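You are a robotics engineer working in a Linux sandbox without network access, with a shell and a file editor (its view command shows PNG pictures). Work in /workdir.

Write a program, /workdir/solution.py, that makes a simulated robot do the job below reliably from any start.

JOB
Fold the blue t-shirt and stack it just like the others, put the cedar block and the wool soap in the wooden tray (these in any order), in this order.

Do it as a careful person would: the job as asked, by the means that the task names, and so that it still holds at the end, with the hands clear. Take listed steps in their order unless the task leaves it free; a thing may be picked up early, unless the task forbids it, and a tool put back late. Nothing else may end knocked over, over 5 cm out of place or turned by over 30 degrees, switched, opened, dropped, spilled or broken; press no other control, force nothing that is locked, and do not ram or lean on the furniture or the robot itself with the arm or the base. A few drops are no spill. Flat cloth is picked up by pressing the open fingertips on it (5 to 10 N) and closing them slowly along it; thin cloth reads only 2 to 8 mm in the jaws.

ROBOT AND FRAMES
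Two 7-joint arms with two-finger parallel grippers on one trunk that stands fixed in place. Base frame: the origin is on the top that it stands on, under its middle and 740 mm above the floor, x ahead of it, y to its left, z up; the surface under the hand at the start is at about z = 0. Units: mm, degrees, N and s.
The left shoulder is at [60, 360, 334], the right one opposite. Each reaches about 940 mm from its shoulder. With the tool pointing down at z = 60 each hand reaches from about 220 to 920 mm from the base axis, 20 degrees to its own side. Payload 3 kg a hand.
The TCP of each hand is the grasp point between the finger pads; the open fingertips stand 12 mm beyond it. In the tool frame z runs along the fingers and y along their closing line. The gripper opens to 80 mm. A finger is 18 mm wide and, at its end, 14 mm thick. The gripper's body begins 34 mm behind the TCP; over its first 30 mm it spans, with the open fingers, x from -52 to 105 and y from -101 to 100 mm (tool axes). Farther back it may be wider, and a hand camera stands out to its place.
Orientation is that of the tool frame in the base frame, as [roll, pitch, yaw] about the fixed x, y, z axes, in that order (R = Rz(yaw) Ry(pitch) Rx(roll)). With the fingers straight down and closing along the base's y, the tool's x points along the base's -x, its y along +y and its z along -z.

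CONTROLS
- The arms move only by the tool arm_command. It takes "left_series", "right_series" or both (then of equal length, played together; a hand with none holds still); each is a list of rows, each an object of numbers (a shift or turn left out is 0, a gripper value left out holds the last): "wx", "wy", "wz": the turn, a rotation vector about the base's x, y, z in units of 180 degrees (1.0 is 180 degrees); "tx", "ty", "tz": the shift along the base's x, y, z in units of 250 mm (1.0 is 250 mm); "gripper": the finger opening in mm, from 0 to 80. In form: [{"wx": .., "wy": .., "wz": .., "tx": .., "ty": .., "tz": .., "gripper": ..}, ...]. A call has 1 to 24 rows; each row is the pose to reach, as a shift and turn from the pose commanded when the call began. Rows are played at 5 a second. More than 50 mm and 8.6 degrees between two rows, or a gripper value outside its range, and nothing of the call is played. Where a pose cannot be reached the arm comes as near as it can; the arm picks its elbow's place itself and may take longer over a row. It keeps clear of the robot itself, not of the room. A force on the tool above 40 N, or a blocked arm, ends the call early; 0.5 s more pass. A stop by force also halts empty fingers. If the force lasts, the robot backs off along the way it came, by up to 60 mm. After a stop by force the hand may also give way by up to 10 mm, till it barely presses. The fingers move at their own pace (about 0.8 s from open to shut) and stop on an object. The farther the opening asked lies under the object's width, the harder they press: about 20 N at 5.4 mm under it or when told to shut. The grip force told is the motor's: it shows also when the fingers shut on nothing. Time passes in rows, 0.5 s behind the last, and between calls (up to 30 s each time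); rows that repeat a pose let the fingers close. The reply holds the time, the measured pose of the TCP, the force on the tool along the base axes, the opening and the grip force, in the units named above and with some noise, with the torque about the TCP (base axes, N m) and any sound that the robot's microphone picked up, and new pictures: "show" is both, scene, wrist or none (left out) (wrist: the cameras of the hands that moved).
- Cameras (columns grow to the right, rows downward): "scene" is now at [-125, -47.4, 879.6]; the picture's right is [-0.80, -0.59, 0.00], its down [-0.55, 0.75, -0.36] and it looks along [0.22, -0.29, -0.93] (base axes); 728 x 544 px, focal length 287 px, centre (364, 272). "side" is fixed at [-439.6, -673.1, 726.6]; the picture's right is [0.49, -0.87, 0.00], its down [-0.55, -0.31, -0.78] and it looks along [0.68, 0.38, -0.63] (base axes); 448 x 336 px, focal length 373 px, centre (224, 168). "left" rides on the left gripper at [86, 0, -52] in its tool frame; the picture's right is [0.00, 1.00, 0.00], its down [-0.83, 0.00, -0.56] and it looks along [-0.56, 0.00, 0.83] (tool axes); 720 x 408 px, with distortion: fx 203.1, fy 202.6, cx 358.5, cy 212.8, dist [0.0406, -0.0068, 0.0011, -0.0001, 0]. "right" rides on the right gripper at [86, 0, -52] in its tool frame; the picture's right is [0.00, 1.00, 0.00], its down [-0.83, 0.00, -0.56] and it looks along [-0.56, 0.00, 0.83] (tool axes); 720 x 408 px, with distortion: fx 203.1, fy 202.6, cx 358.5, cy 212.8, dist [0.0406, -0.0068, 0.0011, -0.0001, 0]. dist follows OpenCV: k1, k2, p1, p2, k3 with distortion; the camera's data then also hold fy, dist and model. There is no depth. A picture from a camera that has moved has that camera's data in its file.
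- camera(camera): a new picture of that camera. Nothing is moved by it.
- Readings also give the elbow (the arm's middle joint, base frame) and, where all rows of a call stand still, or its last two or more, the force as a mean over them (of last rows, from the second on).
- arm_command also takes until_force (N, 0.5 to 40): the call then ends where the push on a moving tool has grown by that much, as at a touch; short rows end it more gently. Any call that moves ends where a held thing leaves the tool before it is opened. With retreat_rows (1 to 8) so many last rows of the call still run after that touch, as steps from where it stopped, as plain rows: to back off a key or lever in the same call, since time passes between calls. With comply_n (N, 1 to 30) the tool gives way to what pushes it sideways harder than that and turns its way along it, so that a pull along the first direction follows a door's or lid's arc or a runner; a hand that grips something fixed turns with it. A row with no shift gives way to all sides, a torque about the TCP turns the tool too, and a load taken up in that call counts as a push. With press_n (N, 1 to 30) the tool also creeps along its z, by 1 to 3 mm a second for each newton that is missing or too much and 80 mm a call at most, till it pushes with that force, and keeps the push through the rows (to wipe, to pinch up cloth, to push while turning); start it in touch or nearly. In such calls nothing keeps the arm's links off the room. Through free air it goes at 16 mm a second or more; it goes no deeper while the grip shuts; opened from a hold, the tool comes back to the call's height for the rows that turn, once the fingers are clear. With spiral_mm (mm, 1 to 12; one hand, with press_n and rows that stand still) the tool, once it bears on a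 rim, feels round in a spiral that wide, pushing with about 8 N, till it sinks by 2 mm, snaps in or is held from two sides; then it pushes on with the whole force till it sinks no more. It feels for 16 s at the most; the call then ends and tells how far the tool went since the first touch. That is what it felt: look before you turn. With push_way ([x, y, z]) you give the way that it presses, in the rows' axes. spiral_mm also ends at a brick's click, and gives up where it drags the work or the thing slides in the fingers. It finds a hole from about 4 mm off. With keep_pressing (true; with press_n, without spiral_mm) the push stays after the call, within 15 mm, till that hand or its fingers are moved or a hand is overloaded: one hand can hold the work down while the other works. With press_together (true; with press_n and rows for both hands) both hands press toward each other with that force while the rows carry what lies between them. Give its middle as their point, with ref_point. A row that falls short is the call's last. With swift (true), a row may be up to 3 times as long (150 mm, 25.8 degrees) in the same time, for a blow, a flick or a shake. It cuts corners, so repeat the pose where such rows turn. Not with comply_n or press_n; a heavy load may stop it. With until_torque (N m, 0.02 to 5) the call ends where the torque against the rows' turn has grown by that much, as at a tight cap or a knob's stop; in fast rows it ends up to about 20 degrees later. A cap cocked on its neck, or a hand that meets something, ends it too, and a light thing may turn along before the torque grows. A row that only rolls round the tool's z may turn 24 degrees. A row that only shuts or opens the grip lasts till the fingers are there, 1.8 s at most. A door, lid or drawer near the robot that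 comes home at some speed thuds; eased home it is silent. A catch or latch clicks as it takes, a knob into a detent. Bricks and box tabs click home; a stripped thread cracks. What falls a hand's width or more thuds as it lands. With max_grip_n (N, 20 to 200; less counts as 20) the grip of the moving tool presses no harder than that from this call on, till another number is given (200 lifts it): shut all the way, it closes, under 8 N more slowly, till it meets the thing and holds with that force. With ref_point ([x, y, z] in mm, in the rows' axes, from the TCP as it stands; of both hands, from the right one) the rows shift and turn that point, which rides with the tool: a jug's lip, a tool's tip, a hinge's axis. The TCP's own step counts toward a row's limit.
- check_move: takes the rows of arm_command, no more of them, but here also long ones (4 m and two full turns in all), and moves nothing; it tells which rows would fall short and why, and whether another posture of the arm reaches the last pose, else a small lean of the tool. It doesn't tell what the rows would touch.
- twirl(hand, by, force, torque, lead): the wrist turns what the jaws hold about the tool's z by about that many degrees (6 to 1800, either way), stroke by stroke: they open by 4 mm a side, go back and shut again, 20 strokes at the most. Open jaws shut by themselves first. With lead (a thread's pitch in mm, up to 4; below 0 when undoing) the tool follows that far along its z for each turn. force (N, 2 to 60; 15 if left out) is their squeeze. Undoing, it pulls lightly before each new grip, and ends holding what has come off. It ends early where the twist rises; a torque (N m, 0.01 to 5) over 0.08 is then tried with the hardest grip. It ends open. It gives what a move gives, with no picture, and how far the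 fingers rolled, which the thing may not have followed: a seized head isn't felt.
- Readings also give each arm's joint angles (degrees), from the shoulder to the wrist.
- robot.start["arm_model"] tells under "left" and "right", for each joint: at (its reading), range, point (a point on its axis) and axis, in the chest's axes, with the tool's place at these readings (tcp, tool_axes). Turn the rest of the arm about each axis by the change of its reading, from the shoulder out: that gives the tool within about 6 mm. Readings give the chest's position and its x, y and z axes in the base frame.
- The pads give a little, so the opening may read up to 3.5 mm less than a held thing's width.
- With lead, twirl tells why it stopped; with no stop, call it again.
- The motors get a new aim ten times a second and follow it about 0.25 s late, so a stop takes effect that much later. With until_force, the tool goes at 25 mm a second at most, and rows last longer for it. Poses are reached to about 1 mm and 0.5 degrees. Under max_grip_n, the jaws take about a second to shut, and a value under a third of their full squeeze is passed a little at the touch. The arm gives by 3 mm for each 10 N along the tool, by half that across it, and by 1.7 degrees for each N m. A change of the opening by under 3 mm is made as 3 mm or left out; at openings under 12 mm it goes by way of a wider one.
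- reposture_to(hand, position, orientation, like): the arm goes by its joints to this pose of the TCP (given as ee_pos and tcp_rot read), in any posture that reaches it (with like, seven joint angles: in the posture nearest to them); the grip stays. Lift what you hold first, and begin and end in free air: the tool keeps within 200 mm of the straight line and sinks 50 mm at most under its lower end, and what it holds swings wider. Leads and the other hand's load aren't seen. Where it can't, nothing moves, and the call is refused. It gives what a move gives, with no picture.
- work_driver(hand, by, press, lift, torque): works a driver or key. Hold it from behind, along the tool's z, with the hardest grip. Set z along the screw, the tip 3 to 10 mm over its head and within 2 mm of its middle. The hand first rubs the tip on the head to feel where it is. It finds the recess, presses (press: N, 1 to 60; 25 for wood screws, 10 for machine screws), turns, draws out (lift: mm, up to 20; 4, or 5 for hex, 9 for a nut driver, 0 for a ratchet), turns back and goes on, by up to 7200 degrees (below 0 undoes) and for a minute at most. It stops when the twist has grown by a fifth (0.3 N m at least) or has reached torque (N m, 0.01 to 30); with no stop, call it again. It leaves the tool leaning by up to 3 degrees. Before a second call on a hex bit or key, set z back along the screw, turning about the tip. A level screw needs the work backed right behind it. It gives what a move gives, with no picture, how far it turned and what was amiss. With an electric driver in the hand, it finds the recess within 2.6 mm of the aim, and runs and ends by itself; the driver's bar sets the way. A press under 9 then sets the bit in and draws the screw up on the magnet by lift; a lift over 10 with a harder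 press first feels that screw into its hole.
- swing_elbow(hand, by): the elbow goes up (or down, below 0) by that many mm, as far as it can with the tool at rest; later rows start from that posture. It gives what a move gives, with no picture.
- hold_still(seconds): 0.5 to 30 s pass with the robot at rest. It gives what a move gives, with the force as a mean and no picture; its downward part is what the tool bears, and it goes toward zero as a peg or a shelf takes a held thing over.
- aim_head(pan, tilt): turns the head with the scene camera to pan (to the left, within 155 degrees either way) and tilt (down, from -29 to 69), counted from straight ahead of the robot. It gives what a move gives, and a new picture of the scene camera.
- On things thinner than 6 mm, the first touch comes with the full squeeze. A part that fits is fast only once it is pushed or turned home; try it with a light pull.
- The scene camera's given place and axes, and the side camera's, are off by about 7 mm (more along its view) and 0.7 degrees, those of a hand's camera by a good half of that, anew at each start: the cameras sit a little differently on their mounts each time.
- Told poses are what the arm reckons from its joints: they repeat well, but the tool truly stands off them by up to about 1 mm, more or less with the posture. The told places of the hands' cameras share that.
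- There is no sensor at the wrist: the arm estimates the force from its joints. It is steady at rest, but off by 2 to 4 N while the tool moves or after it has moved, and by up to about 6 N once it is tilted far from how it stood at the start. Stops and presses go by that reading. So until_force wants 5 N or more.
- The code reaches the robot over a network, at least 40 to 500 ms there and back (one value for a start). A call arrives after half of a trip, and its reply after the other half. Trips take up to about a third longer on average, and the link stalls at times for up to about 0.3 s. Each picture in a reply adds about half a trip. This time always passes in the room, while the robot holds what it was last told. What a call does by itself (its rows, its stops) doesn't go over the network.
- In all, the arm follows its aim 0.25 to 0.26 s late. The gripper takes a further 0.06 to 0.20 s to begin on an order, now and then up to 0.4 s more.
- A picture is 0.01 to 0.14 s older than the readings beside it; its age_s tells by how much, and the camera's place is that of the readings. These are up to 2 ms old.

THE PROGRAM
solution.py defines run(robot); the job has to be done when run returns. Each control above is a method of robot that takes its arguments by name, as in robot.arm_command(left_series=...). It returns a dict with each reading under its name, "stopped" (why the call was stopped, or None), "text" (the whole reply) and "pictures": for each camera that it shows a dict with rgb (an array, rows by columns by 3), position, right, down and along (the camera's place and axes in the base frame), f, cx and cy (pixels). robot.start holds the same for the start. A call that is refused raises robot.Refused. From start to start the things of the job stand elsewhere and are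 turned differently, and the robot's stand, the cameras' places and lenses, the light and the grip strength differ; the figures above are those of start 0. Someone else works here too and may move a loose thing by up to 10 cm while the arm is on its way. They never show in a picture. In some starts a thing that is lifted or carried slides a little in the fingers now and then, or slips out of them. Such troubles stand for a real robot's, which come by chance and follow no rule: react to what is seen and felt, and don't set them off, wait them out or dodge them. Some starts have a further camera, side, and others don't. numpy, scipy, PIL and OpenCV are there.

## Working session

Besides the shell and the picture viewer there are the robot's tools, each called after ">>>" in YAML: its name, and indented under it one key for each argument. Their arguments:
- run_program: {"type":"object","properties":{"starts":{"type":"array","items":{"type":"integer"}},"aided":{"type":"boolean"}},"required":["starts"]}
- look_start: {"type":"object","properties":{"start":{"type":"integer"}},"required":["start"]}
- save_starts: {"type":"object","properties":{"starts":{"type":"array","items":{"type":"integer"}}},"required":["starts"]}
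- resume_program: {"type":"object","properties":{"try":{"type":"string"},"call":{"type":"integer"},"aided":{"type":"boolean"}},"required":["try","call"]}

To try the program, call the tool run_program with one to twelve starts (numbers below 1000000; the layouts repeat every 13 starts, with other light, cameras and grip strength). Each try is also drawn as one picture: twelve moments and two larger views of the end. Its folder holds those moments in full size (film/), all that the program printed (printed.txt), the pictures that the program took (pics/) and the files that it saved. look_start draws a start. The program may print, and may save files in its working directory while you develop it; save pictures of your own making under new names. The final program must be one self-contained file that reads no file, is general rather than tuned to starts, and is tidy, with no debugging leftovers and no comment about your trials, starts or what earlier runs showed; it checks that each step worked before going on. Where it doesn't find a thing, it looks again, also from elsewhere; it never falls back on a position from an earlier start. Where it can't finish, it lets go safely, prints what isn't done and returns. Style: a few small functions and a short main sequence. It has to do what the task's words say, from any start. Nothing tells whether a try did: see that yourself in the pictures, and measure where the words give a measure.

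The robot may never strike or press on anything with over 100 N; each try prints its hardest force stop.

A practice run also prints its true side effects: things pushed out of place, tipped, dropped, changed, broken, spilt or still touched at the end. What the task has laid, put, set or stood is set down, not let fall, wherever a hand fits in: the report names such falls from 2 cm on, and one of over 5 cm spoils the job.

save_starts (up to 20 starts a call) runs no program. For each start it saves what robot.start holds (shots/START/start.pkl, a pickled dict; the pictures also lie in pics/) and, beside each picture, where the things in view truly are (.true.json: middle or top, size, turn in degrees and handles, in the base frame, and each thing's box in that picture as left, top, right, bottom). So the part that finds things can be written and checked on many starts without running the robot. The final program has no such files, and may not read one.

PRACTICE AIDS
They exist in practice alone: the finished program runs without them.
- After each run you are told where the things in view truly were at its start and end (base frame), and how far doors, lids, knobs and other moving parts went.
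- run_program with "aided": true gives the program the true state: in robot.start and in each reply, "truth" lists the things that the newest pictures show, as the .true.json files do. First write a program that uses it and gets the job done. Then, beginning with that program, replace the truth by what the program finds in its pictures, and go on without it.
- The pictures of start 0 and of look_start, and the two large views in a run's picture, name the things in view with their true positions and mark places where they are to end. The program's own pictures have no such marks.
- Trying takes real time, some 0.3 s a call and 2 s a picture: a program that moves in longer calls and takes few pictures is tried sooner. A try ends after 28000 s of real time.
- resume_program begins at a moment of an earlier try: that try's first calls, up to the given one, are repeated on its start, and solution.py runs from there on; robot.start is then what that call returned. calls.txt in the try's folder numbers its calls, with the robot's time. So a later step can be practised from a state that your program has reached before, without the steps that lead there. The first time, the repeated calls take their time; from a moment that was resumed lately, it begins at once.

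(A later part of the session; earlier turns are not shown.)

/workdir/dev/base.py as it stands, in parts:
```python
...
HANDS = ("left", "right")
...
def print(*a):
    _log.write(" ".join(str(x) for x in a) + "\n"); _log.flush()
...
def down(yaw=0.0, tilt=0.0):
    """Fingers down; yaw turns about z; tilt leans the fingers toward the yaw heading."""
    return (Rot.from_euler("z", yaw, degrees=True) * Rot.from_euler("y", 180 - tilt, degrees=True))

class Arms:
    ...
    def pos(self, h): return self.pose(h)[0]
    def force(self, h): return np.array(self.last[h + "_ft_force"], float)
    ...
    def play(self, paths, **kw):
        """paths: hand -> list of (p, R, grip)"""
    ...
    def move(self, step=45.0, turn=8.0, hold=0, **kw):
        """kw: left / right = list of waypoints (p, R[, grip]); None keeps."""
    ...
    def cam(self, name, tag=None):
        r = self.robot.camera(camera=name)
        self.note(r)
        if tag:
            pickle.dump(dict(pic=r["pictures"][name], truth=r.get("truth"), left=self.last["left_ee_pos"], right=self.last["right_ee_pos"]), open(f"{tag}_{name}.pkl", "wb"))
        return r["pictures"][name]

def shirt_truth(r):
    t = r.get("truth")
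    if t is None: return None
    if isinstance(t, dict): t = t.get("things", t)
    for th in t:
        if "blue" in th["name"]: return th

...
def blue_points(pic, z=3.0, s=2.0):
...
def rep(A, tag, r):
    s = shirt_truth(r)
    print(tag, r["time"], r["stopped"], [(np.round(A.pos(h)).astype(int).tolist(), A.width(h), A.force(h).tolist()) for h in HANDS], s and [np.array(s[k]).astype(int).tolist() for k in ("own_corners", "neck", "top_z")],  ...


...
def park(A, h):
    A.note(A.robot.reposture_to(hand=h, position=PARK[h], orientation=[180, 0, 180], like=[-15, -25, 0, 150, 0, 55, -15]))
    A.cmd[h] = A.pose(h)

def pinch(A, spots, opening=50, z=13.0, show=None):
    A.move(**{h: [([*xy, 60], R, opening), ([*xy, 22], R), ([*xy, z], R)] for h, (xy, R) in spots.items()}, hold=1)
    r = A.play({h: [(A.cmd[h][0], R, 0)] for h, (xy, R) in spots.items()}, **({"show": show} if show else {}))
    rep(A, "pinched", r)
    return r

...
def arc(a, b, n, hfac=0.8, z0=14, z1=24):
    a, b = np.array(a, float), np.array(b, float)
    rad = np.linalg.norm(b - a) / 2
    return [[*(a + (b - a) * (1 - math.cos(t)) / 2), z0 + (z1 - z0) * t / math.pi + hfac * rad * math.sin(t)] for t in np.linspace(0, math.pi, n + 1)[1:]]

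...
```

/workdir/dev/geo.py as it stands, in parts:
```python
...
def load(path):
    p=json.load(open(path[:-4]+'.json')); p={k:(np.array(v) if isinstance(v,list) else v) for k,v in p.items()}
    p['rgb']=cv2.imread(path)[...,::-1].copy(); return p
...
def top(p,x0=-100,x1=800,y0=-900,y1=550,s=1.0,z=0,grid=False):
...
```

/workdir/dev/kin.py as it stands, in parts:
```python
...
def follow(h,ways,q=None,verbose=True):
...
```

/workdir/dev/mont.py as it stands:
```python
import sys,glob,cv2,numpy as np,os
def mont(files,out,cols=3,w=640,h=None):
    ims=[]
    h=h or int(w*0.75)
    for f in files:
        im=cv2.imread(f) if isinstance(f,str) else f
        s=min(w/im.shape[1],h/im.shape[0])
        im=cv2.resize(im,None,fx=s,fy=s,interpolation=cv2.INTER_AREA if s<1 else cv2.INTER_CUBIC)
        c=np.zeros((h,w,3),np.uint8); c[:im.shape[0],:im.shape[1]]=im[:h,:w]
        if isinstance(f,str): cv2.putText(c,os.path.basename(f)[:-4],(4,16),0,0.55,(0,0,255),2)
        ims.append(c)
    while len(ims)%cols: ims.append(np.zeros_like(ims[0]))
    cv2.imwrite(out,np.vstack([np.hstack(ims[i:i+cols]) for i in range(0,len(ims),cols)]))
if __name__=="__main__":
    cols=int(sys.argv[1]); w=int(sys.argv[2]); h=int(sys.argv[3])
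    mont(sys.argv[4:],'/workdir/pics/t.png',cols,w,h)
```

```bash
cd /workdir && cat > dev/e2.py <<'E'

def roll(a, R): return Rot.from_euler('y', a, degrees=True) * R
def joints(A): print("   J", [np.round(A.last[h + "_joint angles"]).astype(int).tolist() for h in HANDS])

def run(robot):
    A = Arms(robot)
    park(A, "left"); park(A, "right")
    RL, RR = down(-90, 4), down(90, 4)
    yl, yr = 58, -78
    A.move(left=([600, 250, 150], RL, 50), right=([600, -250, 150], RR, 50))
    pinch(A, {"left": ((643, yl), RL), "right": ((643, yr), RR)}, opening=50, z=14.5, show="wrist")
    joints(A)
    n = 20
    r = A.play({"left": [(p, RL, None) for p in arc((643, yl), (272, yl), n, z1=42)], "right": [(p, RR, None) for p in arc((643, yr), (272, yr), n, z1=42)]}, show="both")
    rep(A, "half", r); joints(A)
    A.move(**{h: [(A.cmd[h][0] + [-4, 0, 0], None, 12), (A.cmd[h][0] + [-8, 0, 0], None, 24), (A.cmd[h][0] + [-12, 0, 0], None, 30), (A.cmd[h][0] + [-25, 0, 15], None), (A.cmd[h][0] + [-25, 0, 100], None)] for h in HANDS})
    A.move(left=([430, 400, 250], down(0)))
    r = A.move(right=([420, -10, 300], down(0, -34), 80), show="wrist")
    rep(A, "free", r); joints(A)
    R = down(90, 5)
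    A.move(right=([260, -10, 120], R, 60))
    A.move(right=[([246, -10, 40], R), ([246, -10, 17], R)], step=12, hold=1)
    print("down", A.force("right")); joints(A)
    r = A.play({"right": [([276 - (g + 5) / 2, -10, 17], R, g) for g in np.linspace(60, 0, 7)[1:]]}, show="wrist")
    rep(A, "got", r)
    r = A.move(right=[([290, -10, 70], R), ([350, -10, 150], R), ([440, -10, 230], R), ([450, -30, 330], down(90, 10))], step=25, show="both")
    rep(A, "lifted", r); joints(A)
    A.cam("side")
    R = down(90, 14)
    r = A.move(right=[([400, -400, 350], R), ([280, -596, 350], R), ([-10, -596, 320], R)], step=25, hold=3, show="both")
    rep(A, "over", r); joints(A)
    A.cam("side")
    r = A.move(right=[([-10, -596, 255], R), ([60, -596, 215], R), ([140, -596, 145], roll(8, R)), ([188, -596, 72], roll(15, R))], step=15, hold=1, show="both")
    rep(A, "laid", r); joints(A)
    A.cam("side")
    p = A.cmd["right"][0]
    A.move(right=[(p + [4, 0, 0], None, 12), (p + [8, 0, 0], None, 24), (p + [14, 0, 0], None, 34), (p + [40, 0, 10], None), (p + [50, 0, 100], None)])
    r = A.move(right=([300, -596, 300], down(0, -34), 80), show="both")
    rep(A, "done", r)
    A.cam("side")
    print(shirt_truth(r))
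E
cat dev/base.py dev/e2.py > solution.py
```

```text
(no output)
```

>>> resume_program:
  try: "010_start9"
  call: 64
  aided: true

```text
start 9: the program ran to its end; ended at 258 s after 23 calls; force stops 0; side effects: none; picture: runs/011_start9/film.png
truly, at the start (base frame, mm): blue tie-dyed t-shirt middle [172.0, -134.0, 32.0], its own corners (two of the hem, then the upper outer ends) [[251.0, -129.0, 1.0], [179.0, -139.0, 1.0], [123.0, -36.0, 1.0], [227.0, -211.0, 1.0]], the middle of its top edge [88.0, -112.0, 5.0], 21% lying open; cedar block middle [289.0, -445.0, 10.0], turned -101.0 degrees; wool soap middle [377.0, -483.0, 10.0], turned -63.0 degrees; folded teal t-shirt middle [103.0, -596.0, 37.0], turned -90.0 degrees; folded purple t-shirt middle [111.0, -595.0, 16.0], turned -91.0 degrees; wooden tray middle [107.0, -632.0, 11.0], turned -90.0 degrees
truly, at the end (base frame, mm): blue tie-dyed t-shirt middle [134.0, -569.0, 65.0], its own corners (two of the hem, then the upper outer ends) [[85.0, -641.0, 75.0], [128.0, -652.0, 74.0], [216.0, -526.0, 46.0], [157.0, -545.0, 60.0]], the middle of its top edge [236.0, -498.0, 24.0], 25% lying open; cedar block middle [289.0, -445.0, 10.0], turned -101.0 degrees; wool soap middle [375.0, -484.0, 10.0], turned -67.0 degrees; folded teal t-shirt middle [103.0, -596.0, 37.0], turned -90.0 degrees; folded purple t-shirt middle [111.0, -595.0, 16.0], turned -91.0 degrees; wooden tray middle [107.0, -632.0, 11.0], turned -90.0 degrees
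```

```bash
cd /workdir; cat runs/011_start9/log.txt; ls runs/011_start9/pics/*.png; python3 dev/mont.py 4 380 260 $(ls runs/011_start9/pics/*.png | tail -24)
```

```text
pinched 199.6 None [([644, 57, 16], 4.7, [-0.7, 1.8, 3.7]), ([644, -77, 17], 4.7, [1.9, 0.6, 5.8])] [[[665, 28, 16], [656, -59, 26], [362, 33, 17], [382, -35, 11]], [260, -17, 3], 37] 0.51
   J [[16, 46, 12, 101, -9, 32, -58], [18, 45, 8, 104, -3, 30, -64]]
half 205.0 None [([273, 57, 42], 4.7, [-0.1, -0.2, -0.6]), ([272, -78, 42], 4.7, [2.5, 0.5, 1.1])] [[[290, 23, 44], [285, -60, 50], [362, 33, 15], [381, -35, 10]], [259, -17, 4], 57] 0.23
   J [[37, 15, 12, 161, -17, 1, -24], [38, 14, 12, 164, -5, -1, -35]]
free 214.9 None [([430, 400, 250], 29.6, [-0.1, -1.8, -0.4]), ([421, -11, 300], 80.0, [1.4, 0.4, -0.8])] [[[223, 24, 15], [217, -55, 12], [363, 33, 16], [381, -35, 10]], [259, -17, 2], 42] 0.27
   J [[-22, -25, 17, 156, 10, 48, -14], [14, 11, 24, 109, 16, 88, 34]]
down [3.3 1.2 5.2]
   J [[-22, -25, 17, 156, 10, 48, -14], [49, 22, 6, 155, -23, -2, -12]]
got 224.4 None [([430, 400, 250], 29.6, [-0.1, -1.9, -0.4]), ([273, -10, 17], 3.5, [0.4, 2.2, 2.1])] [[[229, 14, 15], [220, -50, 13], [362, 33, 16], [381, -35, 10]], [271, -19, 1], 40] 0.26
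lifted 229.1 None [([430, 400, 250], 29.6, [0.3, -2.3, -0.2]), ([450, -30, 331], 3.4, [0.6, 2.8, 0.7])] [[[432, -37, 208], [452, -48, 242], [415, 19, 25], [434, -45, 44]], [346, -21, 2], 345] 0.15
   J [[-22, -25, 17, 156, 10, 48, -14], [5, -11, 32, 131, 17, 54, -63]]
over 240.4 None [([430, 400, 250], 29.6, [0.4, -1.7, 0.3]), ([-10, -596, 319], 3.4, [3.9, 1.1, 0.0])] [[[-55, -620, 199], [-30, -602, 213], [216, -527, 46], [159, -544, 69]], [241, -499, 24], 335] 0.24
   J [[-22, -25, 17, 156, 10, 48, -14], [-52, -66, -43, 157, -33, 96, -157]]
laid 249.1 None [([430, 400, 250], 29.6, [0.8, -2.1, -0.2]), ([188, -596, 72], 3.5, [1.0, 1.3, 3.0])] [[[75, -642, 78], [99, -641, 64], [216, -526, 46], [157, -545, 59]], [236, -498, 24], 116] 0.24
   J [[-22, -25, 17, 157, 10, 48, -13], [5, 1, -64, 166, -8, 34, -141]]
done 257.0 None [([430, 400, 250], 29.6, [0.6, -0.6, 1.3]), ([301, -595, 300], 80.0, [2.4, 1.0, -1.2])] [[[85, -641, 75], [128, -652, 74], [216, -526, 46], [157, -545, 60]], [236, -498, 24], 108] 0.25
{'name': 'blue tie-dyed t-shirt', 'centre': [134.0, -569.0, 65.0], 'corners': [[24.0, -528.0, 74.0], [44.0, -645.0, 64.0], [251.0, -581.0, 29.0], [248.0, -485.0, 38.0]], 'top_z': 108.0, 'own_corners': [[85.0, -641.0, 75.0], [128.0, -652.0, 74.0], [216.0, -526.0, 46.0], [157.0, -545.0, 60.0]], 'lies_open': 0.25, 'neck': [236.0, -498.0, 24.0]}
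runs/011_start9/pics/099_left.png
runs/011_start9/pics/099_right.png
runs/011_start9/pics/100_left.png
runs/011_start9/pics/100_right.png
runs/011_start9/pics/100_scene.png
runs/011_start9/pics/103_right.png
runs/011_start9/pics/107_right.png
runs/011_start9/pics/108_right.png
runs/011_start9/pics/108_scene.png
runs/011_start9/pics/109_side.png
runs/011_start9/pics/110_right.png
runs/011_start9/pics/110_scene.png
runs/011_start9/pics/111_right.png
runs/011_start9/pics/111_scene.png
runs/011_start9/pics/112_side.png
runs/011_start9/pics/113_right.png
runs/011_start9/pics/113_scene.png
runs/011_start9/pics/114_right.png
runs/011_start9/pics/114_scene.png
runs/011_start9/pics/115_side.png
runs/011_start9/pics/117_right.png
runs/011_start9/pics/117_scene.png
runs/011_start9/pics/118_side.png
```

View /workdir/pics/t.png

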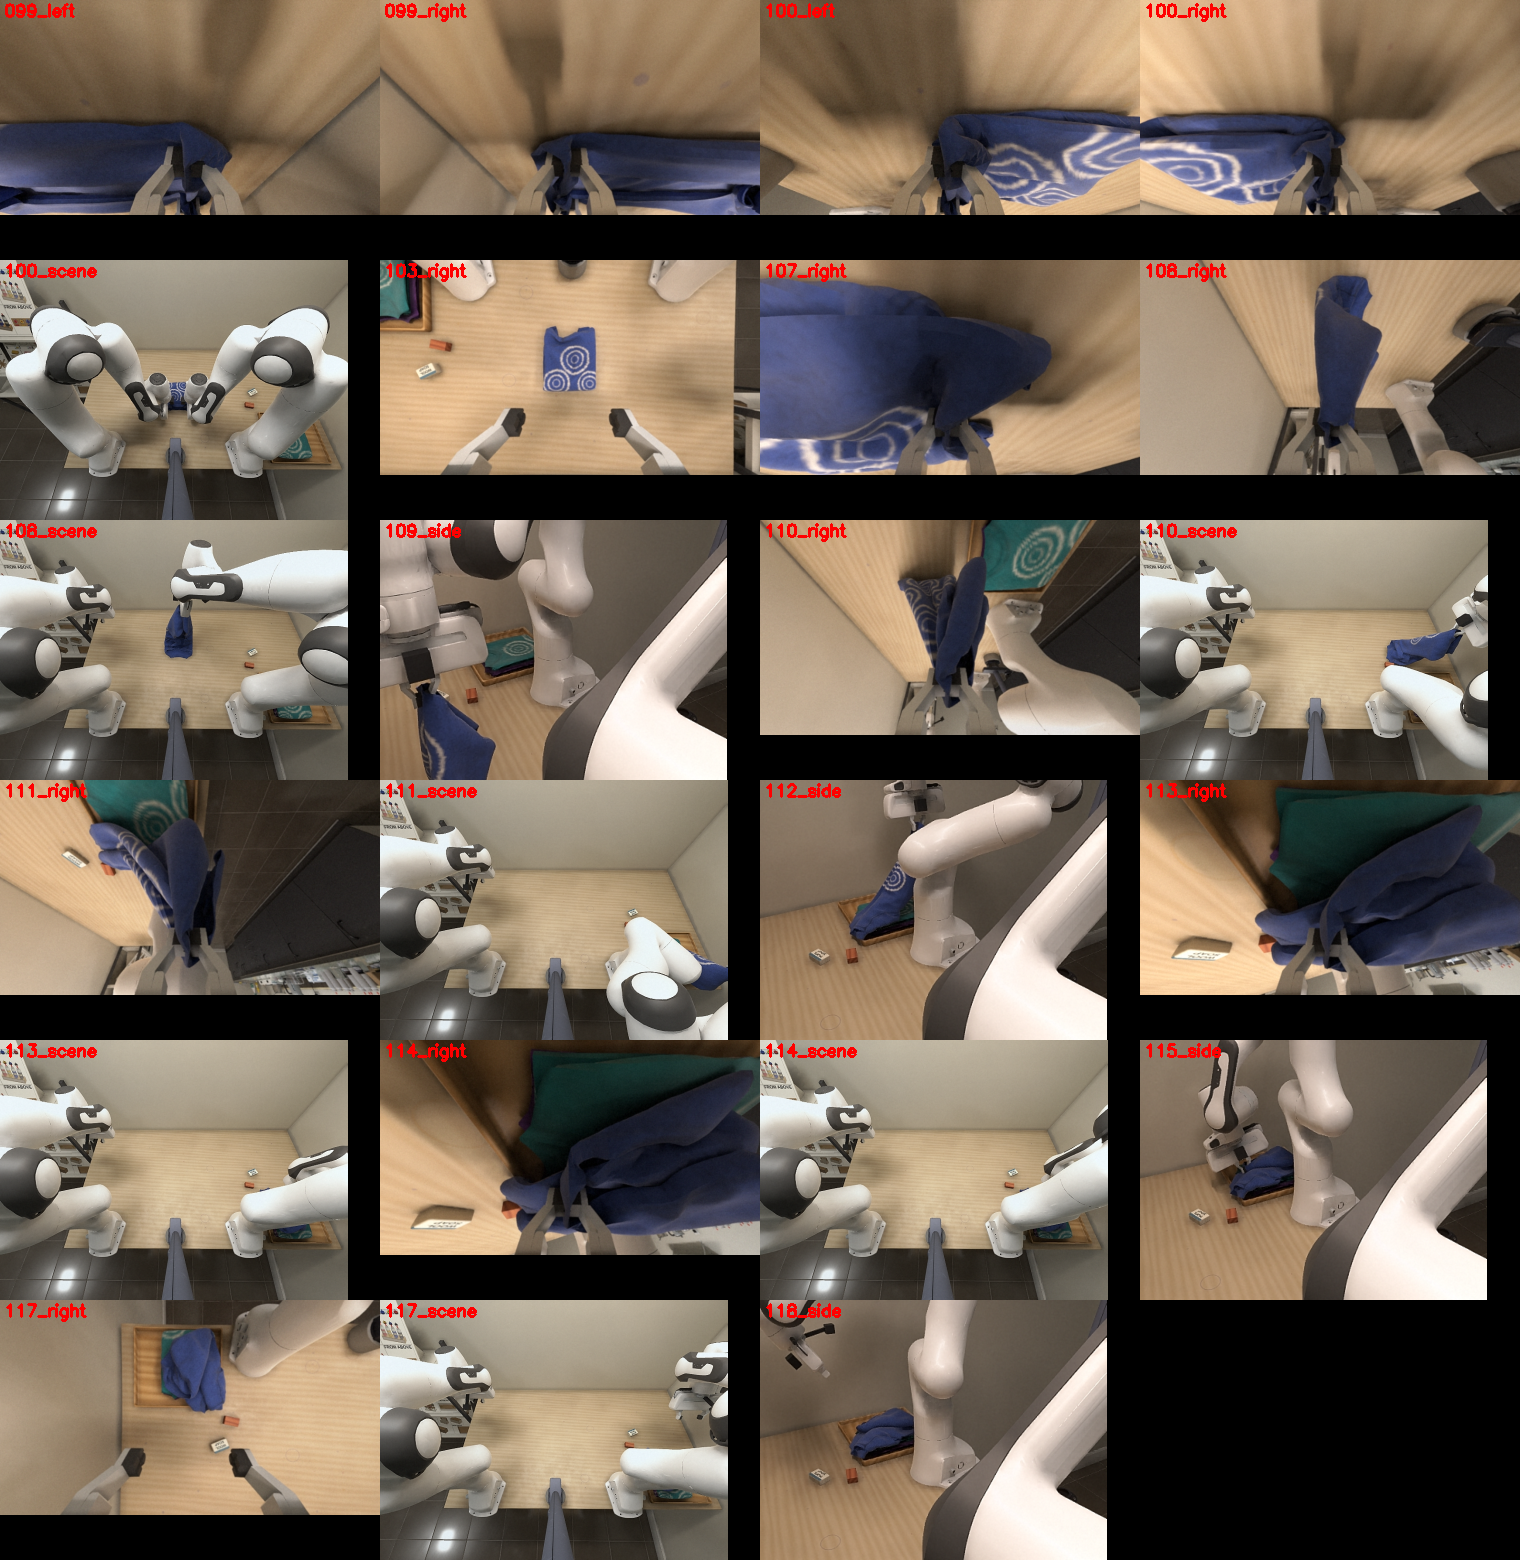

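```bash
cd /workdir && tail -25 runs/011_start9/calls.txt | head -10; cat > /tmp/k.py <<'E'
import sys; sys.path.insert(0,'/workdir/dev')
from kin import *
def roll(a,R): return Rot.from_euler('y',a,degrees=True)*R
for lean,y in ((10,-600),(20,-600),(20,-580),(30,-580)):
    print('lean',lean)
    R=down(90,lean)
    follow('right',[((450,-400,300),down(0)),((450,-10,100),R),((450,-10,14),R),((300,-10,200),R),((400,-100,320),R),((400,-400,340),R),((230,y,340),R),((210,y,270),R),((100,y,200),roll(-10,R)),((10,y,75),roll(-25,R))][:])
E
python3 /tmp/k.py | grep -v "400\.\|-100\."
```

```text
63 182.7 s arm_command
64 186.1 s arm_command
65 188.1 s reposture_to
66 189.8 s reposture_to
67 193.3 s arm_command
68 196.7 s arm_command
69 199.6 s arm_command
70 205.0 s arm_command
71 208.0 s arm_command
72 211.3 s arm_command
lean 10
right [450. -10. 100.] err 0.0 0.0 worst 0.0 [ 29  18  12 137  12  19 -61] elbow [ 206. -259.  608.] wrist [373. -88. 296.]
right [450. -10.  14.] err 0.0 0.0 worst 0.0 [ 31  32  11 133  14   9 -64] elbow [ 255. -225.  559.] wrist [371. -84. 211.]
right [300. -10. 200.] err 0.0 0.0 worst 0.0 [ 46 -11   9 156  16  28 -48] elbow [  64. -337.  660.] wrist [ 234. -104.  394.]
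right [ 230. -600.  340.] err 0.0 0.0 worst 0.0 [ -24  -48  -29  154  -14   78 -130] elbow [-128. -319.  598.] wrist [ 162. -581.  554.]
right [ 210. -600.  270.] err 0.0 0.0 worst 0.0 [ -29  -46  -32  163  -18   68 -133] elbow [-119. -312.  603.] wrist [ 146. -577.  484.]
right [ 100. -600.  200.] err 0.0 0.0 worst 0.0 [ -49  -53  -49  174  -30   61 -154] elbow [-130. -234.  568.] wrist [  24. -558.  408.]
right [  10. -600.   75.] err 0.0 0.0 worst 0.0 [ -38  -52 -102  167  -56   50 -171] elbow [-193. -263.  517.] wrist [ -95. -550.  268.]
lean 20
right [450. -10. 100.] err 0.0 0.0 worst 0.0 [ 31  18  12 137  45  16 -91] elbow [ 202. -254.  608.] wrist [362. -80. 295.]
right [450. -10.  14.] err 0.0 0.0 worst 0.0 [  30   33   15  131   60    8 -107] elbow [ 257. -223.  556.] wrist [366. -56. 217.]
right [300. -10. 200.] err 0.0 0.0 worst 0.0 [ 49 -12   8 159  39  20 -68] elbow [  61. -342.  660.] wrist [ 219. -112.  383.]
right [ 230. -600.  340.] err 0.0 0.0 worst 0.0 [ -29  -40  -28  149   -5   83 -137] elbow [ -89. -323.  622.] wrist [ 170. -610.  557.]
right [ 210. -600.  270.] err 0.0 0.0 worst 0.0 [ -33  -38  -31  158   -7   73 -142] elbow [ -77. -322.  628.] wrist [ 156. -606.  488.]
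right [ 100. -600.  200.] err 0.0 0.0 worst 0.0 [ -48  -41  -45  168  -17   65 -162] elbow [ -93. -276.  610.] wrist [  35. -592.  415.]
right [  10. -600.   75.] err 0.0 0.0 worst 0.0 [ -26  -35 -101  163  -33   48 -183] elbow [-151. -348.  583.] wrist [ -80. -588.  281.]
lean 20
right [450. -10. 100.] err 0.0 0.0 worst 0.0 [ 31  18  12 137  45  16 -91] elbow [ 202. -254.  608.] wrist [362. -80. 295.]
right [450. -10.  14.] err 0.0 0.0 worst 0.0 [  30   33   15  131   60    8 -107] elbow [ 257. -223.  556.] wrist [366. -56. 217.]
right [300. -10. 200.] err 0.0 0.0 worst 0.0 [ 49 -12   8 159  39  20 -68] elbow [  61. -342.  660.] wrist [ 219. -112.  383.]
right [ 230. -580.  340.] err 0.0 0.0 worst 0.0 [ -29  -44  -27  151   -4   84 -135] elbow [-103. -313.  613.] wrist [ 168. -592.  556.]
right [ 210. -580.  270.] err 0.0 0.0 worst 0.0 [ -33  -41  -29  160   -7   74 -140] elbow [ -92. -310.  619.] wrist [ 153. -588.  488.]
right [ 100. -580.  200.] err 0.0 0.0 worst 0.0 [ -50  -46  -45  171  -19   67 -160] elbow [-105. -252.  595.] wrist [  32. -573.  414.]
right [  10. -580.   75.] err 0.0 0.0 worst 0.0 [ -32  -37  -99  166  -37   50 -182] elbow [-153. -324.  579.] wrist [ -82. -568.  280.]
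lean 30
right [450. -10. 100.] err 0.0 0.0 worst 0.0 [  34   19    9  135   74   20 -119] elbow [ 201. -251.  608.] wrist [373. -77. 300.]
right [450. -10.  14.] err 0.0 0.0 worst 0.0 [  34   32    9  128   91   18 -137] elbow [ 251. -216.  557.] wrist [390. -58. 226.]
right [300. -10. 200.] err 0.0 0.0 worst 0.0 [ 49 -12  10 159  69  18 -95] elbow [  59. -339.  660.] wrist [ 212. -107.  383.]
right [ 230. -580.  340.] err 0.0 0.0 worst 0.0 [ -33  -36  -26  147    3   90 -142] elbow [ -64. -323.  634.] wrist [ 176. -623.  554.]
right [ 210. -580.  270.] err 0.0 0.0 worst 0.0 [ -36  -33  -28  155    1   80 -147] elbow [ -50. -327.  640.] wrist [ 163. -619.  486.]
right [ 100. -580.  200.] err 0.0 0.0 worst 0.0 [ -50  -34  -41  165   -9   72 -168] elbow [ -64. -297.  630.] wrist [  43. -609.  416.]
right [  10. -580.   75.] err 0.0 0.0 worst 0.0 [ -17  -27 -104  161  -23   54 -190] elbow [-118. -390.  606.] wrist [ -70. -608.  283.]
```

```bash
cd /workdir && cat > dev/e2.py <<'E'

def roll(a, R): return Rot.from_euler('y', a, degrees=True) * R
def joints(A): print("   J", [np.round(A.last[h + "_joint angles"]).astype(int).tolist() for h in HANDS])

def run(robot):
    A = Arms(robot)
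    RL, RR = down(-90, 4), down(90, 4)
    yl, yr = 58, -78
    n = 18
    r = A.play({"left": [(p, RL, None) for p in arc((643, yl), (318, yl), n, z1=45)], "right": [(p, RR, None) for p in arc((643, yr), (318, yr), n, z1=45)]})
    rep(A, "half", r); joints(A)
    A.move(**{h: [(A.cmd[h][0] + [-4, 0, 0], None, 12), (A.cmd[h][0] + [-8, 0, 0], None, 24), (A.cmd[h][0] + [-12, 0, 0], None, 30), (A.cmd[h][0] + [-35, 0, 15], None), (A.cmd[h][0] + [-45, 0, 100], None)] for h in HANDS})
    A.move(left=([430, 400, 250], down(0)))
    r = A.move(right=([420, -10, 300], down(0, -34), 80), show="wrist")
    rep(A, "free", r); joints(A)
    P = blue_points(r["pictures"]["right"], z=12)
    lo, hi = np.percentile(P, 0.5, axis=0), np.percentile(P, 99.5, axis=0)
    print(lo, hi)
    xf, yc = hi[0], (lo[1] + hi[1]) / 2
    R = down(90, 8)
    A.move(right=([xf - 15, yc, 120], R, 60))
    A.move(right=[([xf - 20, yc, 40], R), ([xf - 20, yc, 17], R)], step=12, hold=1)
    print("down", A.force("right")); joints(A)
    r = A.play({"right": [([xf - 50 + (g + 8) / 2, yc, 17], R, g) for g in np.linspace(60, 0, 7)[1:]]}, show="wrist")
    rep(A, "got", r)
    r = A.move(right=[([xf - 55, yc, 70], R), ([xf - 100, yc, 150], R), ([xf - 170, yc, 230], R), ([xf - 180, -30, 320], down(90, 10))], step=25, show="both")
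    rep(A, "lifted", r); joints(A)
    A.cam("side")
    R = down(90, 14)
    r = A.move(right=[([420, -200, 340], R), ([400, -450, 340], R), ([250, -596, 320], R)], step=25, hold=3, show="both")
    rep(A, "over", r); joints(A)
    A.cam("side")
    r = A.move(right=[([230, -596, 265], R), ([170, -596, 230], R), ([90, -596, 165], roll(-8, R))], step=15, show="both")
    A.cam("side")
    r = A.move(right=[([45, -596, 110], roll(-12, R)), ([28, -596, 75], roll(-15, R))], step=15, hold=1, show="both")
    rep(A, "laid", r); joints(A)
    A.cam("side")
    p = A.cmd["right"][0]
    A.move(right=[(p + [-4, 0, 0], None, 14), (p + [-8, 0, 0], None, 26), (p + [-14, 0, 0], None, 36), (p + [-40, 0, 10], None), (p + [-45, 0, 100], None)])
    r = A.move(right=[([100, -620, 300], R), ([300, -596, 300], down(0, -34), 80)], show="both")
    rep(A, "done", r)
    A.cam("side")
    print(shirt_truth(r))
E
cat dev/base.py dev/e2.py > solution.py
```

```text
(no output)
```

>>> resume_program:
  try: "011_start9"
  call: 69
  aided: true

```text
start 9: the program ran to its end; ended at 257 s after 19 calls; force stops 0; side effects: none; picture: runs/012_start9/film.png
truly, at the start (base frame, mm): blue tie-dyed t-shirt middle [172.0, -134.0, 32.0], its own corners (two of the hem, then the upper outer ends) [[251.0, -129.0, 1.0], [179.0, -139.0, 1.0], [123.0, -36.0, 1.0], [227.0, -211.0, 1.0]], the middle of its top edge [88.0, -112.0, 5.0], 21% lying open; cedar block middle [289.0, -445.0, 10.0], turned -101.0 degrees; wool soap middle [377.0, -483.0, 10.0], turned -63.0 degrees; folded teal t-shirt middle [103.0, -596.0, 37.0], turned -90.0 degrees; folded purple t-shirt middle [111.0, -595.0, 16.0], turned -91.0 degrees; wooden tray middle [107.0, -632.0, 11.0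], turned -90.0 degrees
truly, at the end (base frame, mm): blue tie-dyed t-shirt middle [73.0, -588.0, 66.0], its own corners (two of the hem, then the upper outer ends) [[118.0, -536.0, 49.0], [162.0, -612.0, 49.0], [61.0, -539.0, 62.0], [73.0, -613.0, 61.0]], the middle of its top edge [190.0, -600.0, 49.0], 25% lying open; cedar block middle [289.0, -445.0, 10.0], turned -101.0 degrees; wool soap middle [377.0, -483.0, 10.0], turned -63.0 degrees; folded teal t-shirt middle [103.0, -596.0, 37.0], turned -90.0 degrees; folded purple t-shirt middle [110.0, -595.0, 16.0], turned -91.0 degrees; wooden tray middle [107.0, -632.0, 11.0], turned -90.0 degrees
```

```bash
cd /workdir; cat runs/012_start9/log.txt; python3 dev/mont.py 4 380 260 $(ls runs/012_start9/pics/*.png | tail -24)
```

```text
half 204.6 None [([318, 59, 43], 4.7, [0.7, 0.1, 0.0]), ([318, -79, 43], 4.7, [3.0, 1.7, 0.9])] [[[334, 24, 44], [330, -61, 51], [361, 33, 14], [381, -35, 10]], [260, -17, 3], 58] 0.25
   J [[30, 17, 14, 156, -15, 5, -31], [32, 15, 12, 159, -5, 3, -41]]
free 215.2 None [([429, 401, 248], 29.6, [-1.7, -0.8, 0.2]), ([419, -11, 297], 80.0, [1.5, 1.7, -1.1])] [[[288, 25, 44], [263, -61, 26], [361, 33, 15], [381, -35, 10]], [260, -17, 4], 54] 0.26
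   J [[-22, -25, 16, 157, 10, 48, -14], [16, 11, 21, 110, 16, 88, 34]]
[ 264. -100.] [466.  82.]
down [ 2.1  0.2 16.5]
   J [[-22, -25, 16, 157, 10, 48, -14], [20, 32, 18, 133, -13, 12, -42]]
got 224.3 None [([429, 401, 248], 29.6, [-1.7, -0.8, 0.2]), ([423, -9, 20], 7.6, [8.6, 1.3, 15.1])] [[[284, 26, 39], [268, -62, 23], [366, 35, 15], [385, -33, 8]], [266, -16, 4], 52] 0.23
lifted 228.7 None [([429, 401, 248], 29.6, [-1.7, -1.3, -0.7]), ([285, -31, 317], 7.4, [2.0, 2.3, 0.3])] [[[230, 25, 156], [252, -51, 131], [273, 19, 248], [283, -46, 249]], [272, -32, 120], 336] 0.11
   J [[-22, -25, 16, 157, 10, 48, -14], [21, -34, 32, 151, 29, 55, -58]]
over 238.5 None [([429, 401, 248], 29.6, [-0.4, -2.3, -1.5]), ([250, -597, 317], 7.4, [2.5, 1.0, 0.1])] [[[196, -534, 158], [213, -610, 131], [238, -545, 250], [247, -608, 248]], [231, -596, 122], 338] 0.11
   J [[-22, -25, 16, 157, 10, 48, -14], [-22, -43, -31, 153, -11, 75, -130]]
laid 247.7 None [([429, 401, 248], 29.6, [0.5, -1.5, -1.5]), ([27, -598, 73], 7.4, [2.8, 0.5, 5.0])] [[[121, -538, 49], [167, -613, 49], [62, -540, 61], [80, -612, 59]], [193, -598, 49], 111] 0.22
   J [[-22, -25, 16, 157, 10, 48, -14], [-29, -26, -93, 171, -37, 35, -174]]
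done 255.5 None [([429, 401, 248], 29.6, [2.7, -0.3, 2.1]), ([299, -597, 297], 80.0, [2.2, 0.7, 0.9])] [[[118, -536, 49], [162, -612, 49], [61, -539, 62], [73, -613, 61]], [190, -600, 49], 118] 0.25
{'name': 'blue tie-dyed t-shirt', 'centre': [73.0, -588.0, 66.0], 'corners': [[-11.0, -502.0, 58.0], [26.0, -671.0, 65.0], [210.0, -640.0, 67.0], [191.0, -537.0, 59.0]], 'top_z': 118.0, 'own_corners': [[118.0, -536.0, 49.0], [162.0, -612.0, 49.0], [61.0, -539.0, 62.0], [73.0, -613.0, 61.0]], 'lies_open': 0.25, 'neck': [190.0, -600.0, 49.0]}
```

View /workdir/pics/t.png

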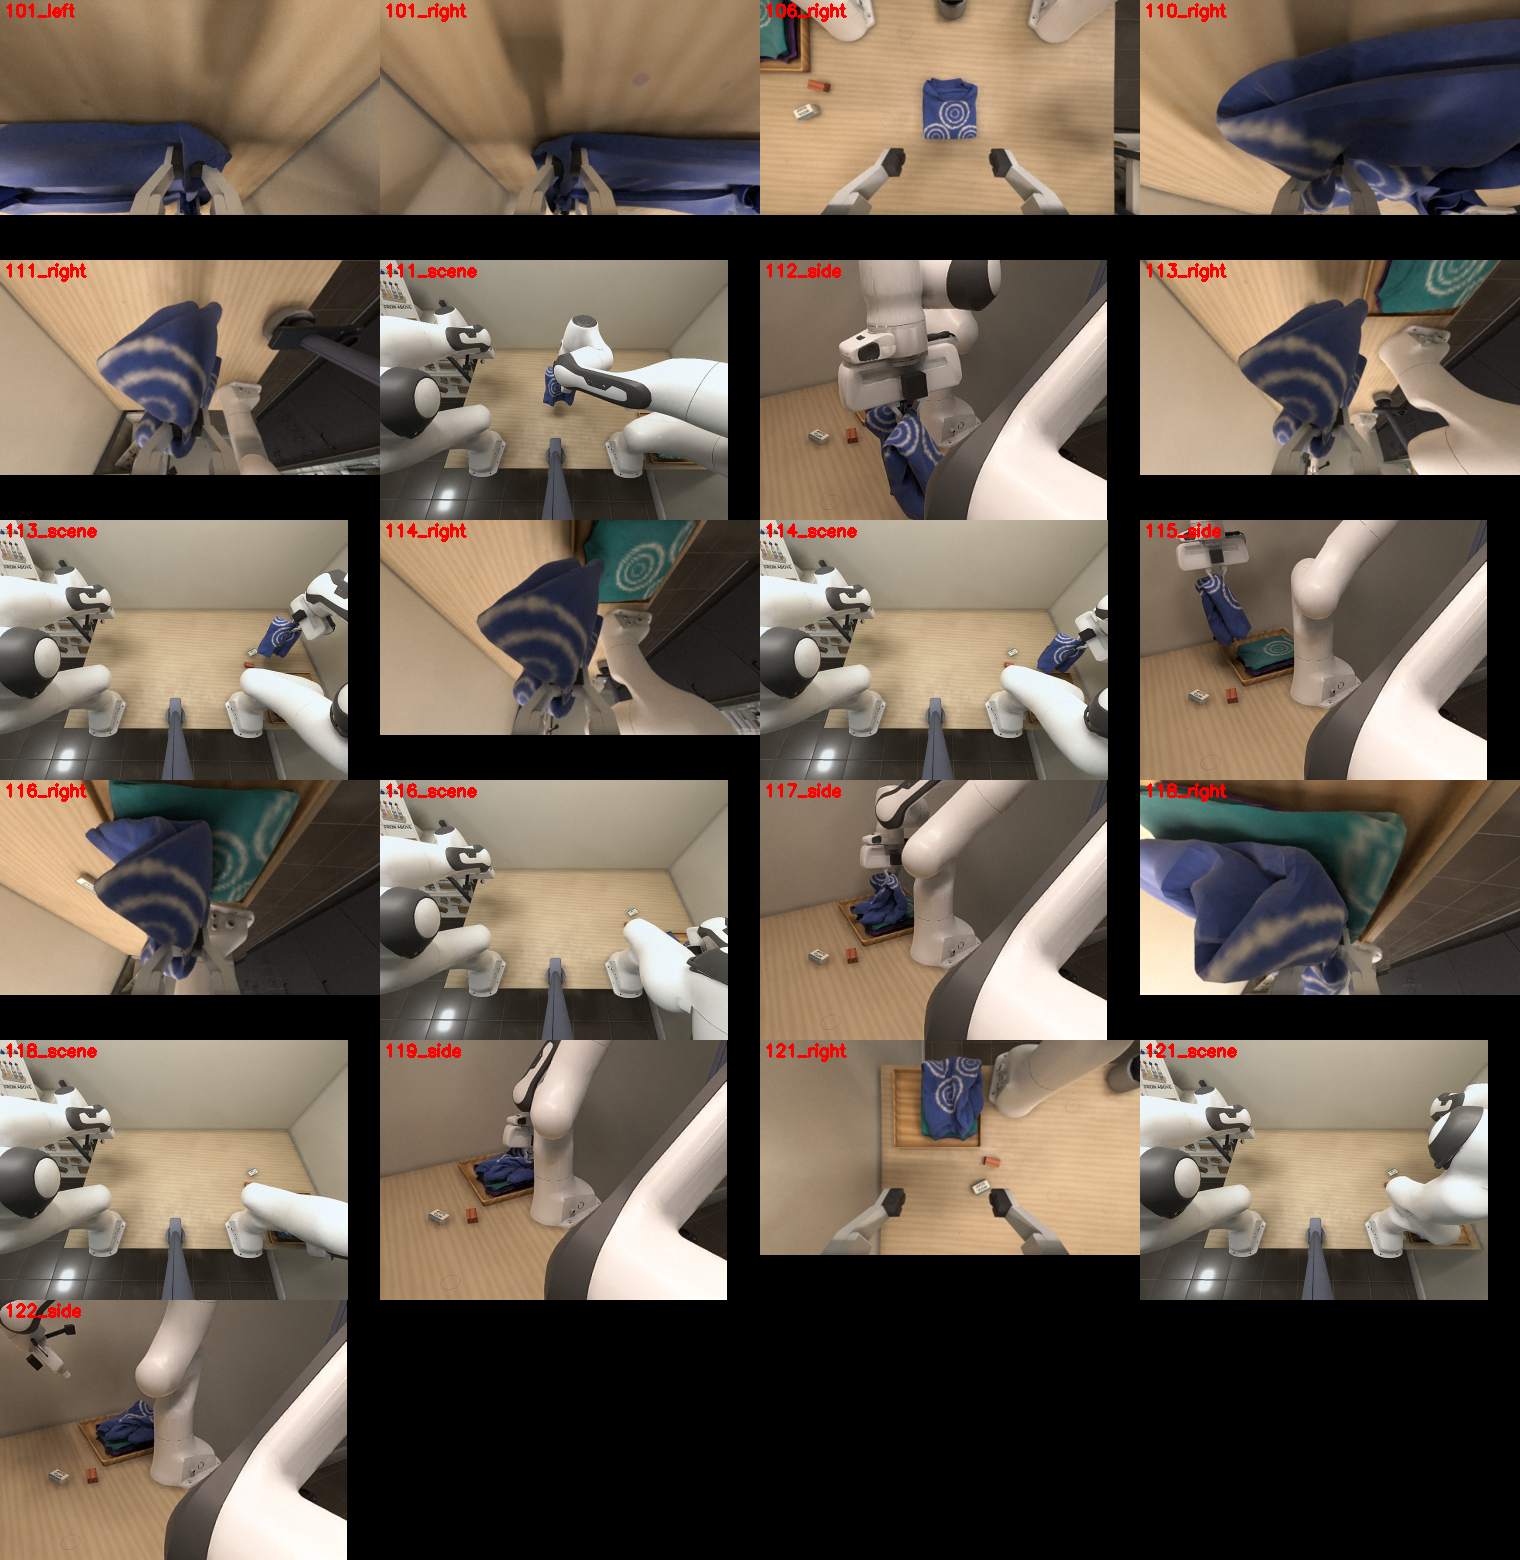

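```bash
cd /workdir && python3 - <<'E'
import sys; sys.path.insert(0,'dev')
from geo import *; from mont import mont
a=top(load('runs/012_start9/pics/106_right.png'),210,510,-160,140,0.6,20,grid=True)[...,::-1].copy()
b=top(load('runs/012_start9/pics/121_right.png'),-50,250,-750,-450,0.6,70,grid=True)[...,::-1].copy()
c=cv2.imread('runs/012_start9/pics/115_side.png')[30:200,20:190]
d=cv2.imread('runs/012_start9/pics/122_side.png')[100:230,90:220]
e=cv2.imread('runs/012_start9/pics/112_side.png')[120:336,80:296]
f=cv2.imread('runs/012_start9/pics/117_side.png')[70:220,80:230]
mont([a,b,c,d,e,f],'pics/t.png',3,500,500)
E
```

```text
(no output)
```

View /workdir/pics/t.png

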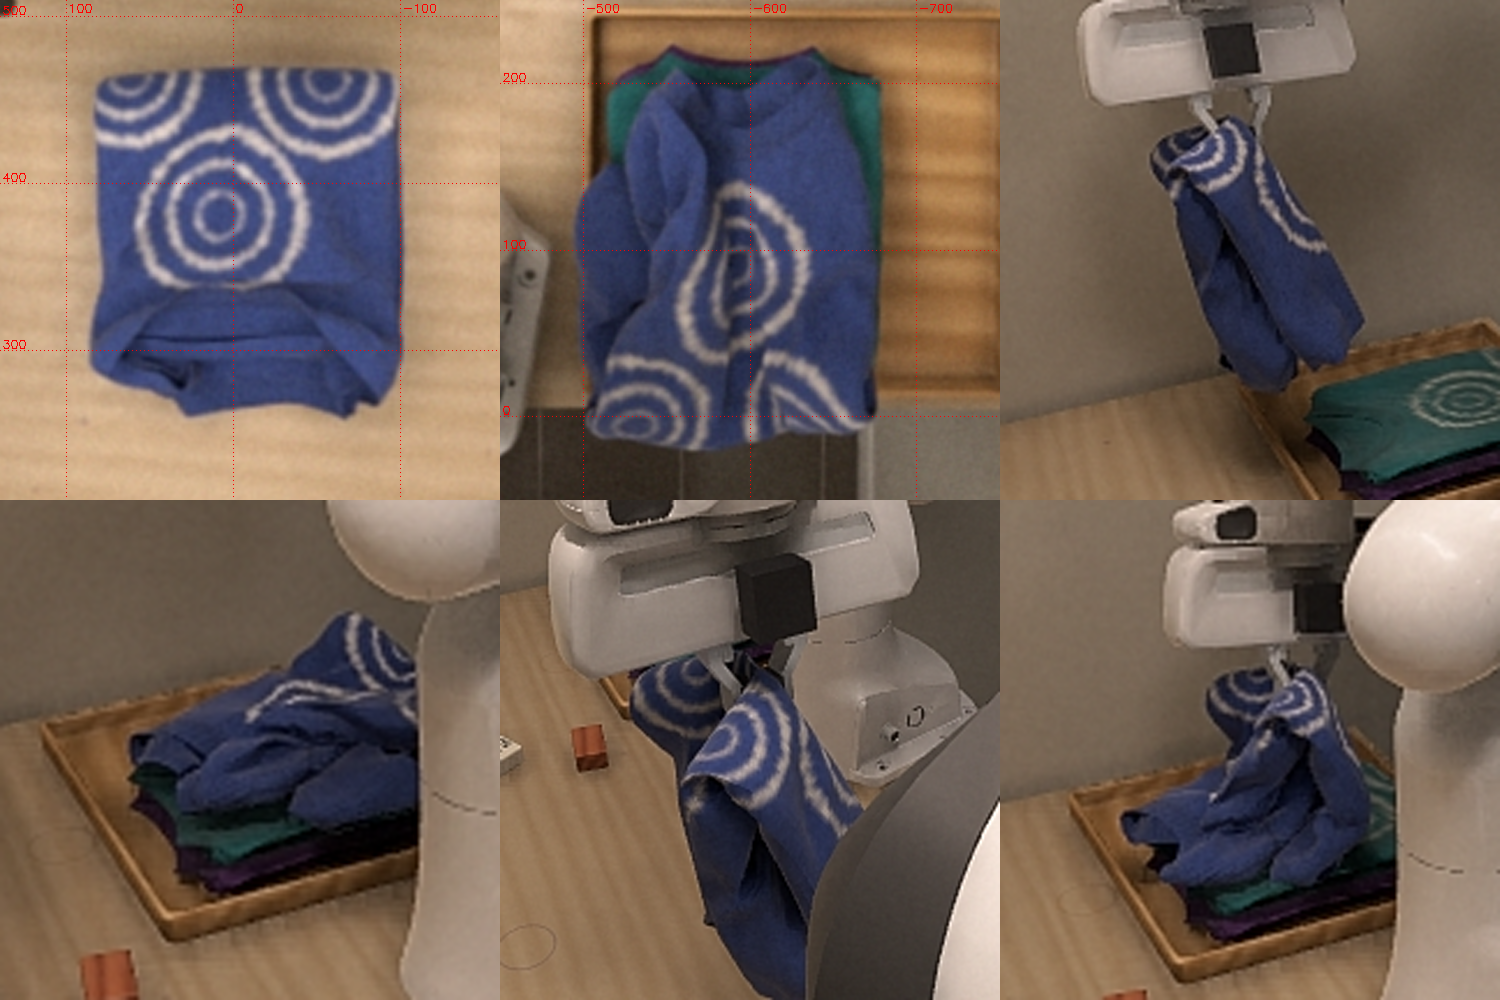

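```bash
cd /workdir && tail -20 runs/012_start9/calls.txt | head -7; cat > dev/e2.py <<'E'

def roll(a, R): return Rot.from_euler('y', a, degrees=True) * R
def joints(A): print("   J", [np.round(A.last[h + "_joint angles"]).astype(int).tolist() for h in HANDS])

def run(robot):
    A = Arms(robot)
    RL, RR = down(-90, 4), down(90, 4)
    R = dict(left=RL, right=RR)
    Y = dict(left=61, right=-79)
    xf = 466
    A.move(right=([xf - 10, -140, 150], RR, 44))
    A.move(left=([xf - 10, 140, 150], RL, 44))
    A.move(**{h: [([xf - 8, Y[h], 80], R[h])] for h in HANDS})
    A.move(**{h: [([xf - 8, Y[h], 18], R[h])] for h in HANDS}, step=15, hold=1)
    print("down", A.force("right"), A.force("left")); joints(A)
    r = A.play({h: [([xf - 30 + (g + 6) / 2, Y[h], 18], R[h], g) for g in np.linspace(44, 0, 7)[1:]] for h in HANDS}, show="wrist")
    rep(A, "got", r)
    r = A.move(**{h: [([xf - 35, Y[h], 70], None), ([xf - 80, Y[h], 150], None), ([xf - 150, Y[h], 230], None), ([xf - 150, Y[h], 280], None)] for h in HANDS}, step=25, show="both")
    rep(A, "lifted", r); joints(A)
    r = A.move(**{h: [([560, Y[h], 280], None)] for h in HANDS}, step=25, hold=2, show="both")
    A.cam("side")
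    r = A.move(**{h: [([550, Y[h], 225], None), ([490, Y[h], 190], None), ([410, Y[h], 120], roll(-8, R[h]))] for h in HANDS}, step=15, show="both")
    A.cam("side")
    r = A.move(**{h: [([365, Y[h], 65], roll(-12, R[h])), ([345, Y[h], 30], roll(-12, R[h]))] for h in HANDS}, step=15, hold=1, show="wrist")
    rep(A, "laid", r); joints(A)
    A.move(**{h: [(p + [-4, 0, 0], None, 14), (p + [-8, 0, 0], None, 26), (p + [-14, 0, 0], None, 36), (p + [-30, 0, 15], None), (p + [-35, 0, 100], None)] for h in HANDS for p in [A.cmd[h][0]]})
    A.move(left=([430, 400, 250], down(0)))
    r = A.move(right=([480, -10, 300], down(0, -34), 80), show="wrist")
    rep(A, "free", r); joints(A)
    A.cam("side")
    print(shirt_truth(r))
    # tray
    park(A, "right")
    R = down(90)
    A.move(right=[([239, -735, 120], R, 30), ([239, -735, 60], R)])
    A.move(right=([239, -735, 21], R), step=12, until_force=8)
    print("at tray", A.pos("right"), A.force("right"))
    r = A.play({"right": [(A.cmd["right"][0], R, 0)]}, show="wrist")
    print(r["text"])
    for k in range(3):
        r = A.move(right=(A.cmd["right"][0] + [0, -10, 0], R), step=5)
        print(r["right_ee_pos"], r["right_ft_force"], r["right_moment"], r["right_grip_width"], r["right_tcp_rot"])
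    for k in range(3):
        r = A.move(right=(A.cmd["right"][0] + [30, 0, 0], R), step=10, show="scene")
        print(r["right_ee_pos"], r["right_ft_force"], r["right_moment"], r["right_grip_width"], r["right_tcp_rot"], [t for t in r["truth"] if t["name"] == "wooden tray"])
    A.cam("side")
E
cat dev/base.py dev/e2.py > solution.py
```

```text
69 199.6 s arm_command
70 204.6 s arm_command
71 207.4 s arm_command
72 210.8 s arm_command
73 215.2 s arm_command
74 219.1 s arm_command
75 222.0 s arm_command
```

```bash
cd /workdir && sed -i 's/^    R = down(90)$/    R = down(-90)/' dev/e2.py && cat dev/base.py dev/e2.py > solution.py && grep -n "R = down" solution.py
```

```text
166:    RL, RR = down(-90, 4), down(90, 4)
193:    R = down(-90)
```

>>> resume_program:
  try: "012_start9"
  call: 73
  aided: true

```text
start 9: the program ran to its end; ended at 279 s after 26 calls; force stops 0; side effects: market tray was pushed out of place; market tray is still touched; picture: runs/013_start9/film.png
truly, at the start (base frame, mm): blue tie-dyed t-shirt middle [172.0, -134.0, 32.0], its own corners (two of the hem, then the upper outer ends) [[251.0, -129.0, 1.0], [179.0, -139.0, 1.0], [123.0, -36.0, 1.0], [227.0, -211.0, 1.0]], the middle of its top edge [88.0, -112.0, 5.0], 21% lying open; cedar block middle [289.0, -445.0, 10.0], turned -101.0 degrees; wool soap middle [377.0, -483.0, 10.0], turned -63.0 degrees; folded teal t-shirt middle [103.0, -596.0, 37.0], turned -90.0 degrees; folded purple t-shirt middle [111.0, -595.0, 16.0], turned -91.0 degrees; wooden tray middle [107.0, -632.0, 11.0], turned -90.0 degrees
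truly, at the end (base frame, mm): blue tie-dyed t-shirt middle [415.0, -11.0, 15.0], its own corners (two of the hem, then the upper outer ends) [[484.0, 41.0, 1.0], [497.0, -75.0, 3.0], [444.0, 18.0, 10.0], [433.0, -48.0, 20.0]], the middle of its top edge [542.0, -25.0, 2.0], 29% lying open; cedar block middle [289.0, -445.0, 10.0], turned -101.0 degrees; wool soap middle [377.0, -483.0, 10.0], turned -63.0 degrees; wooden tray middle [197.0, -663.0, 11.0], turned -90.0 degrees; folded purple t-shirt middle [201.0, -626.0, 16.0], turned -90.0 degrees; folded teal t-shirt middle [193.0, -627.0, 37.0], turned -89.0 degrees
```

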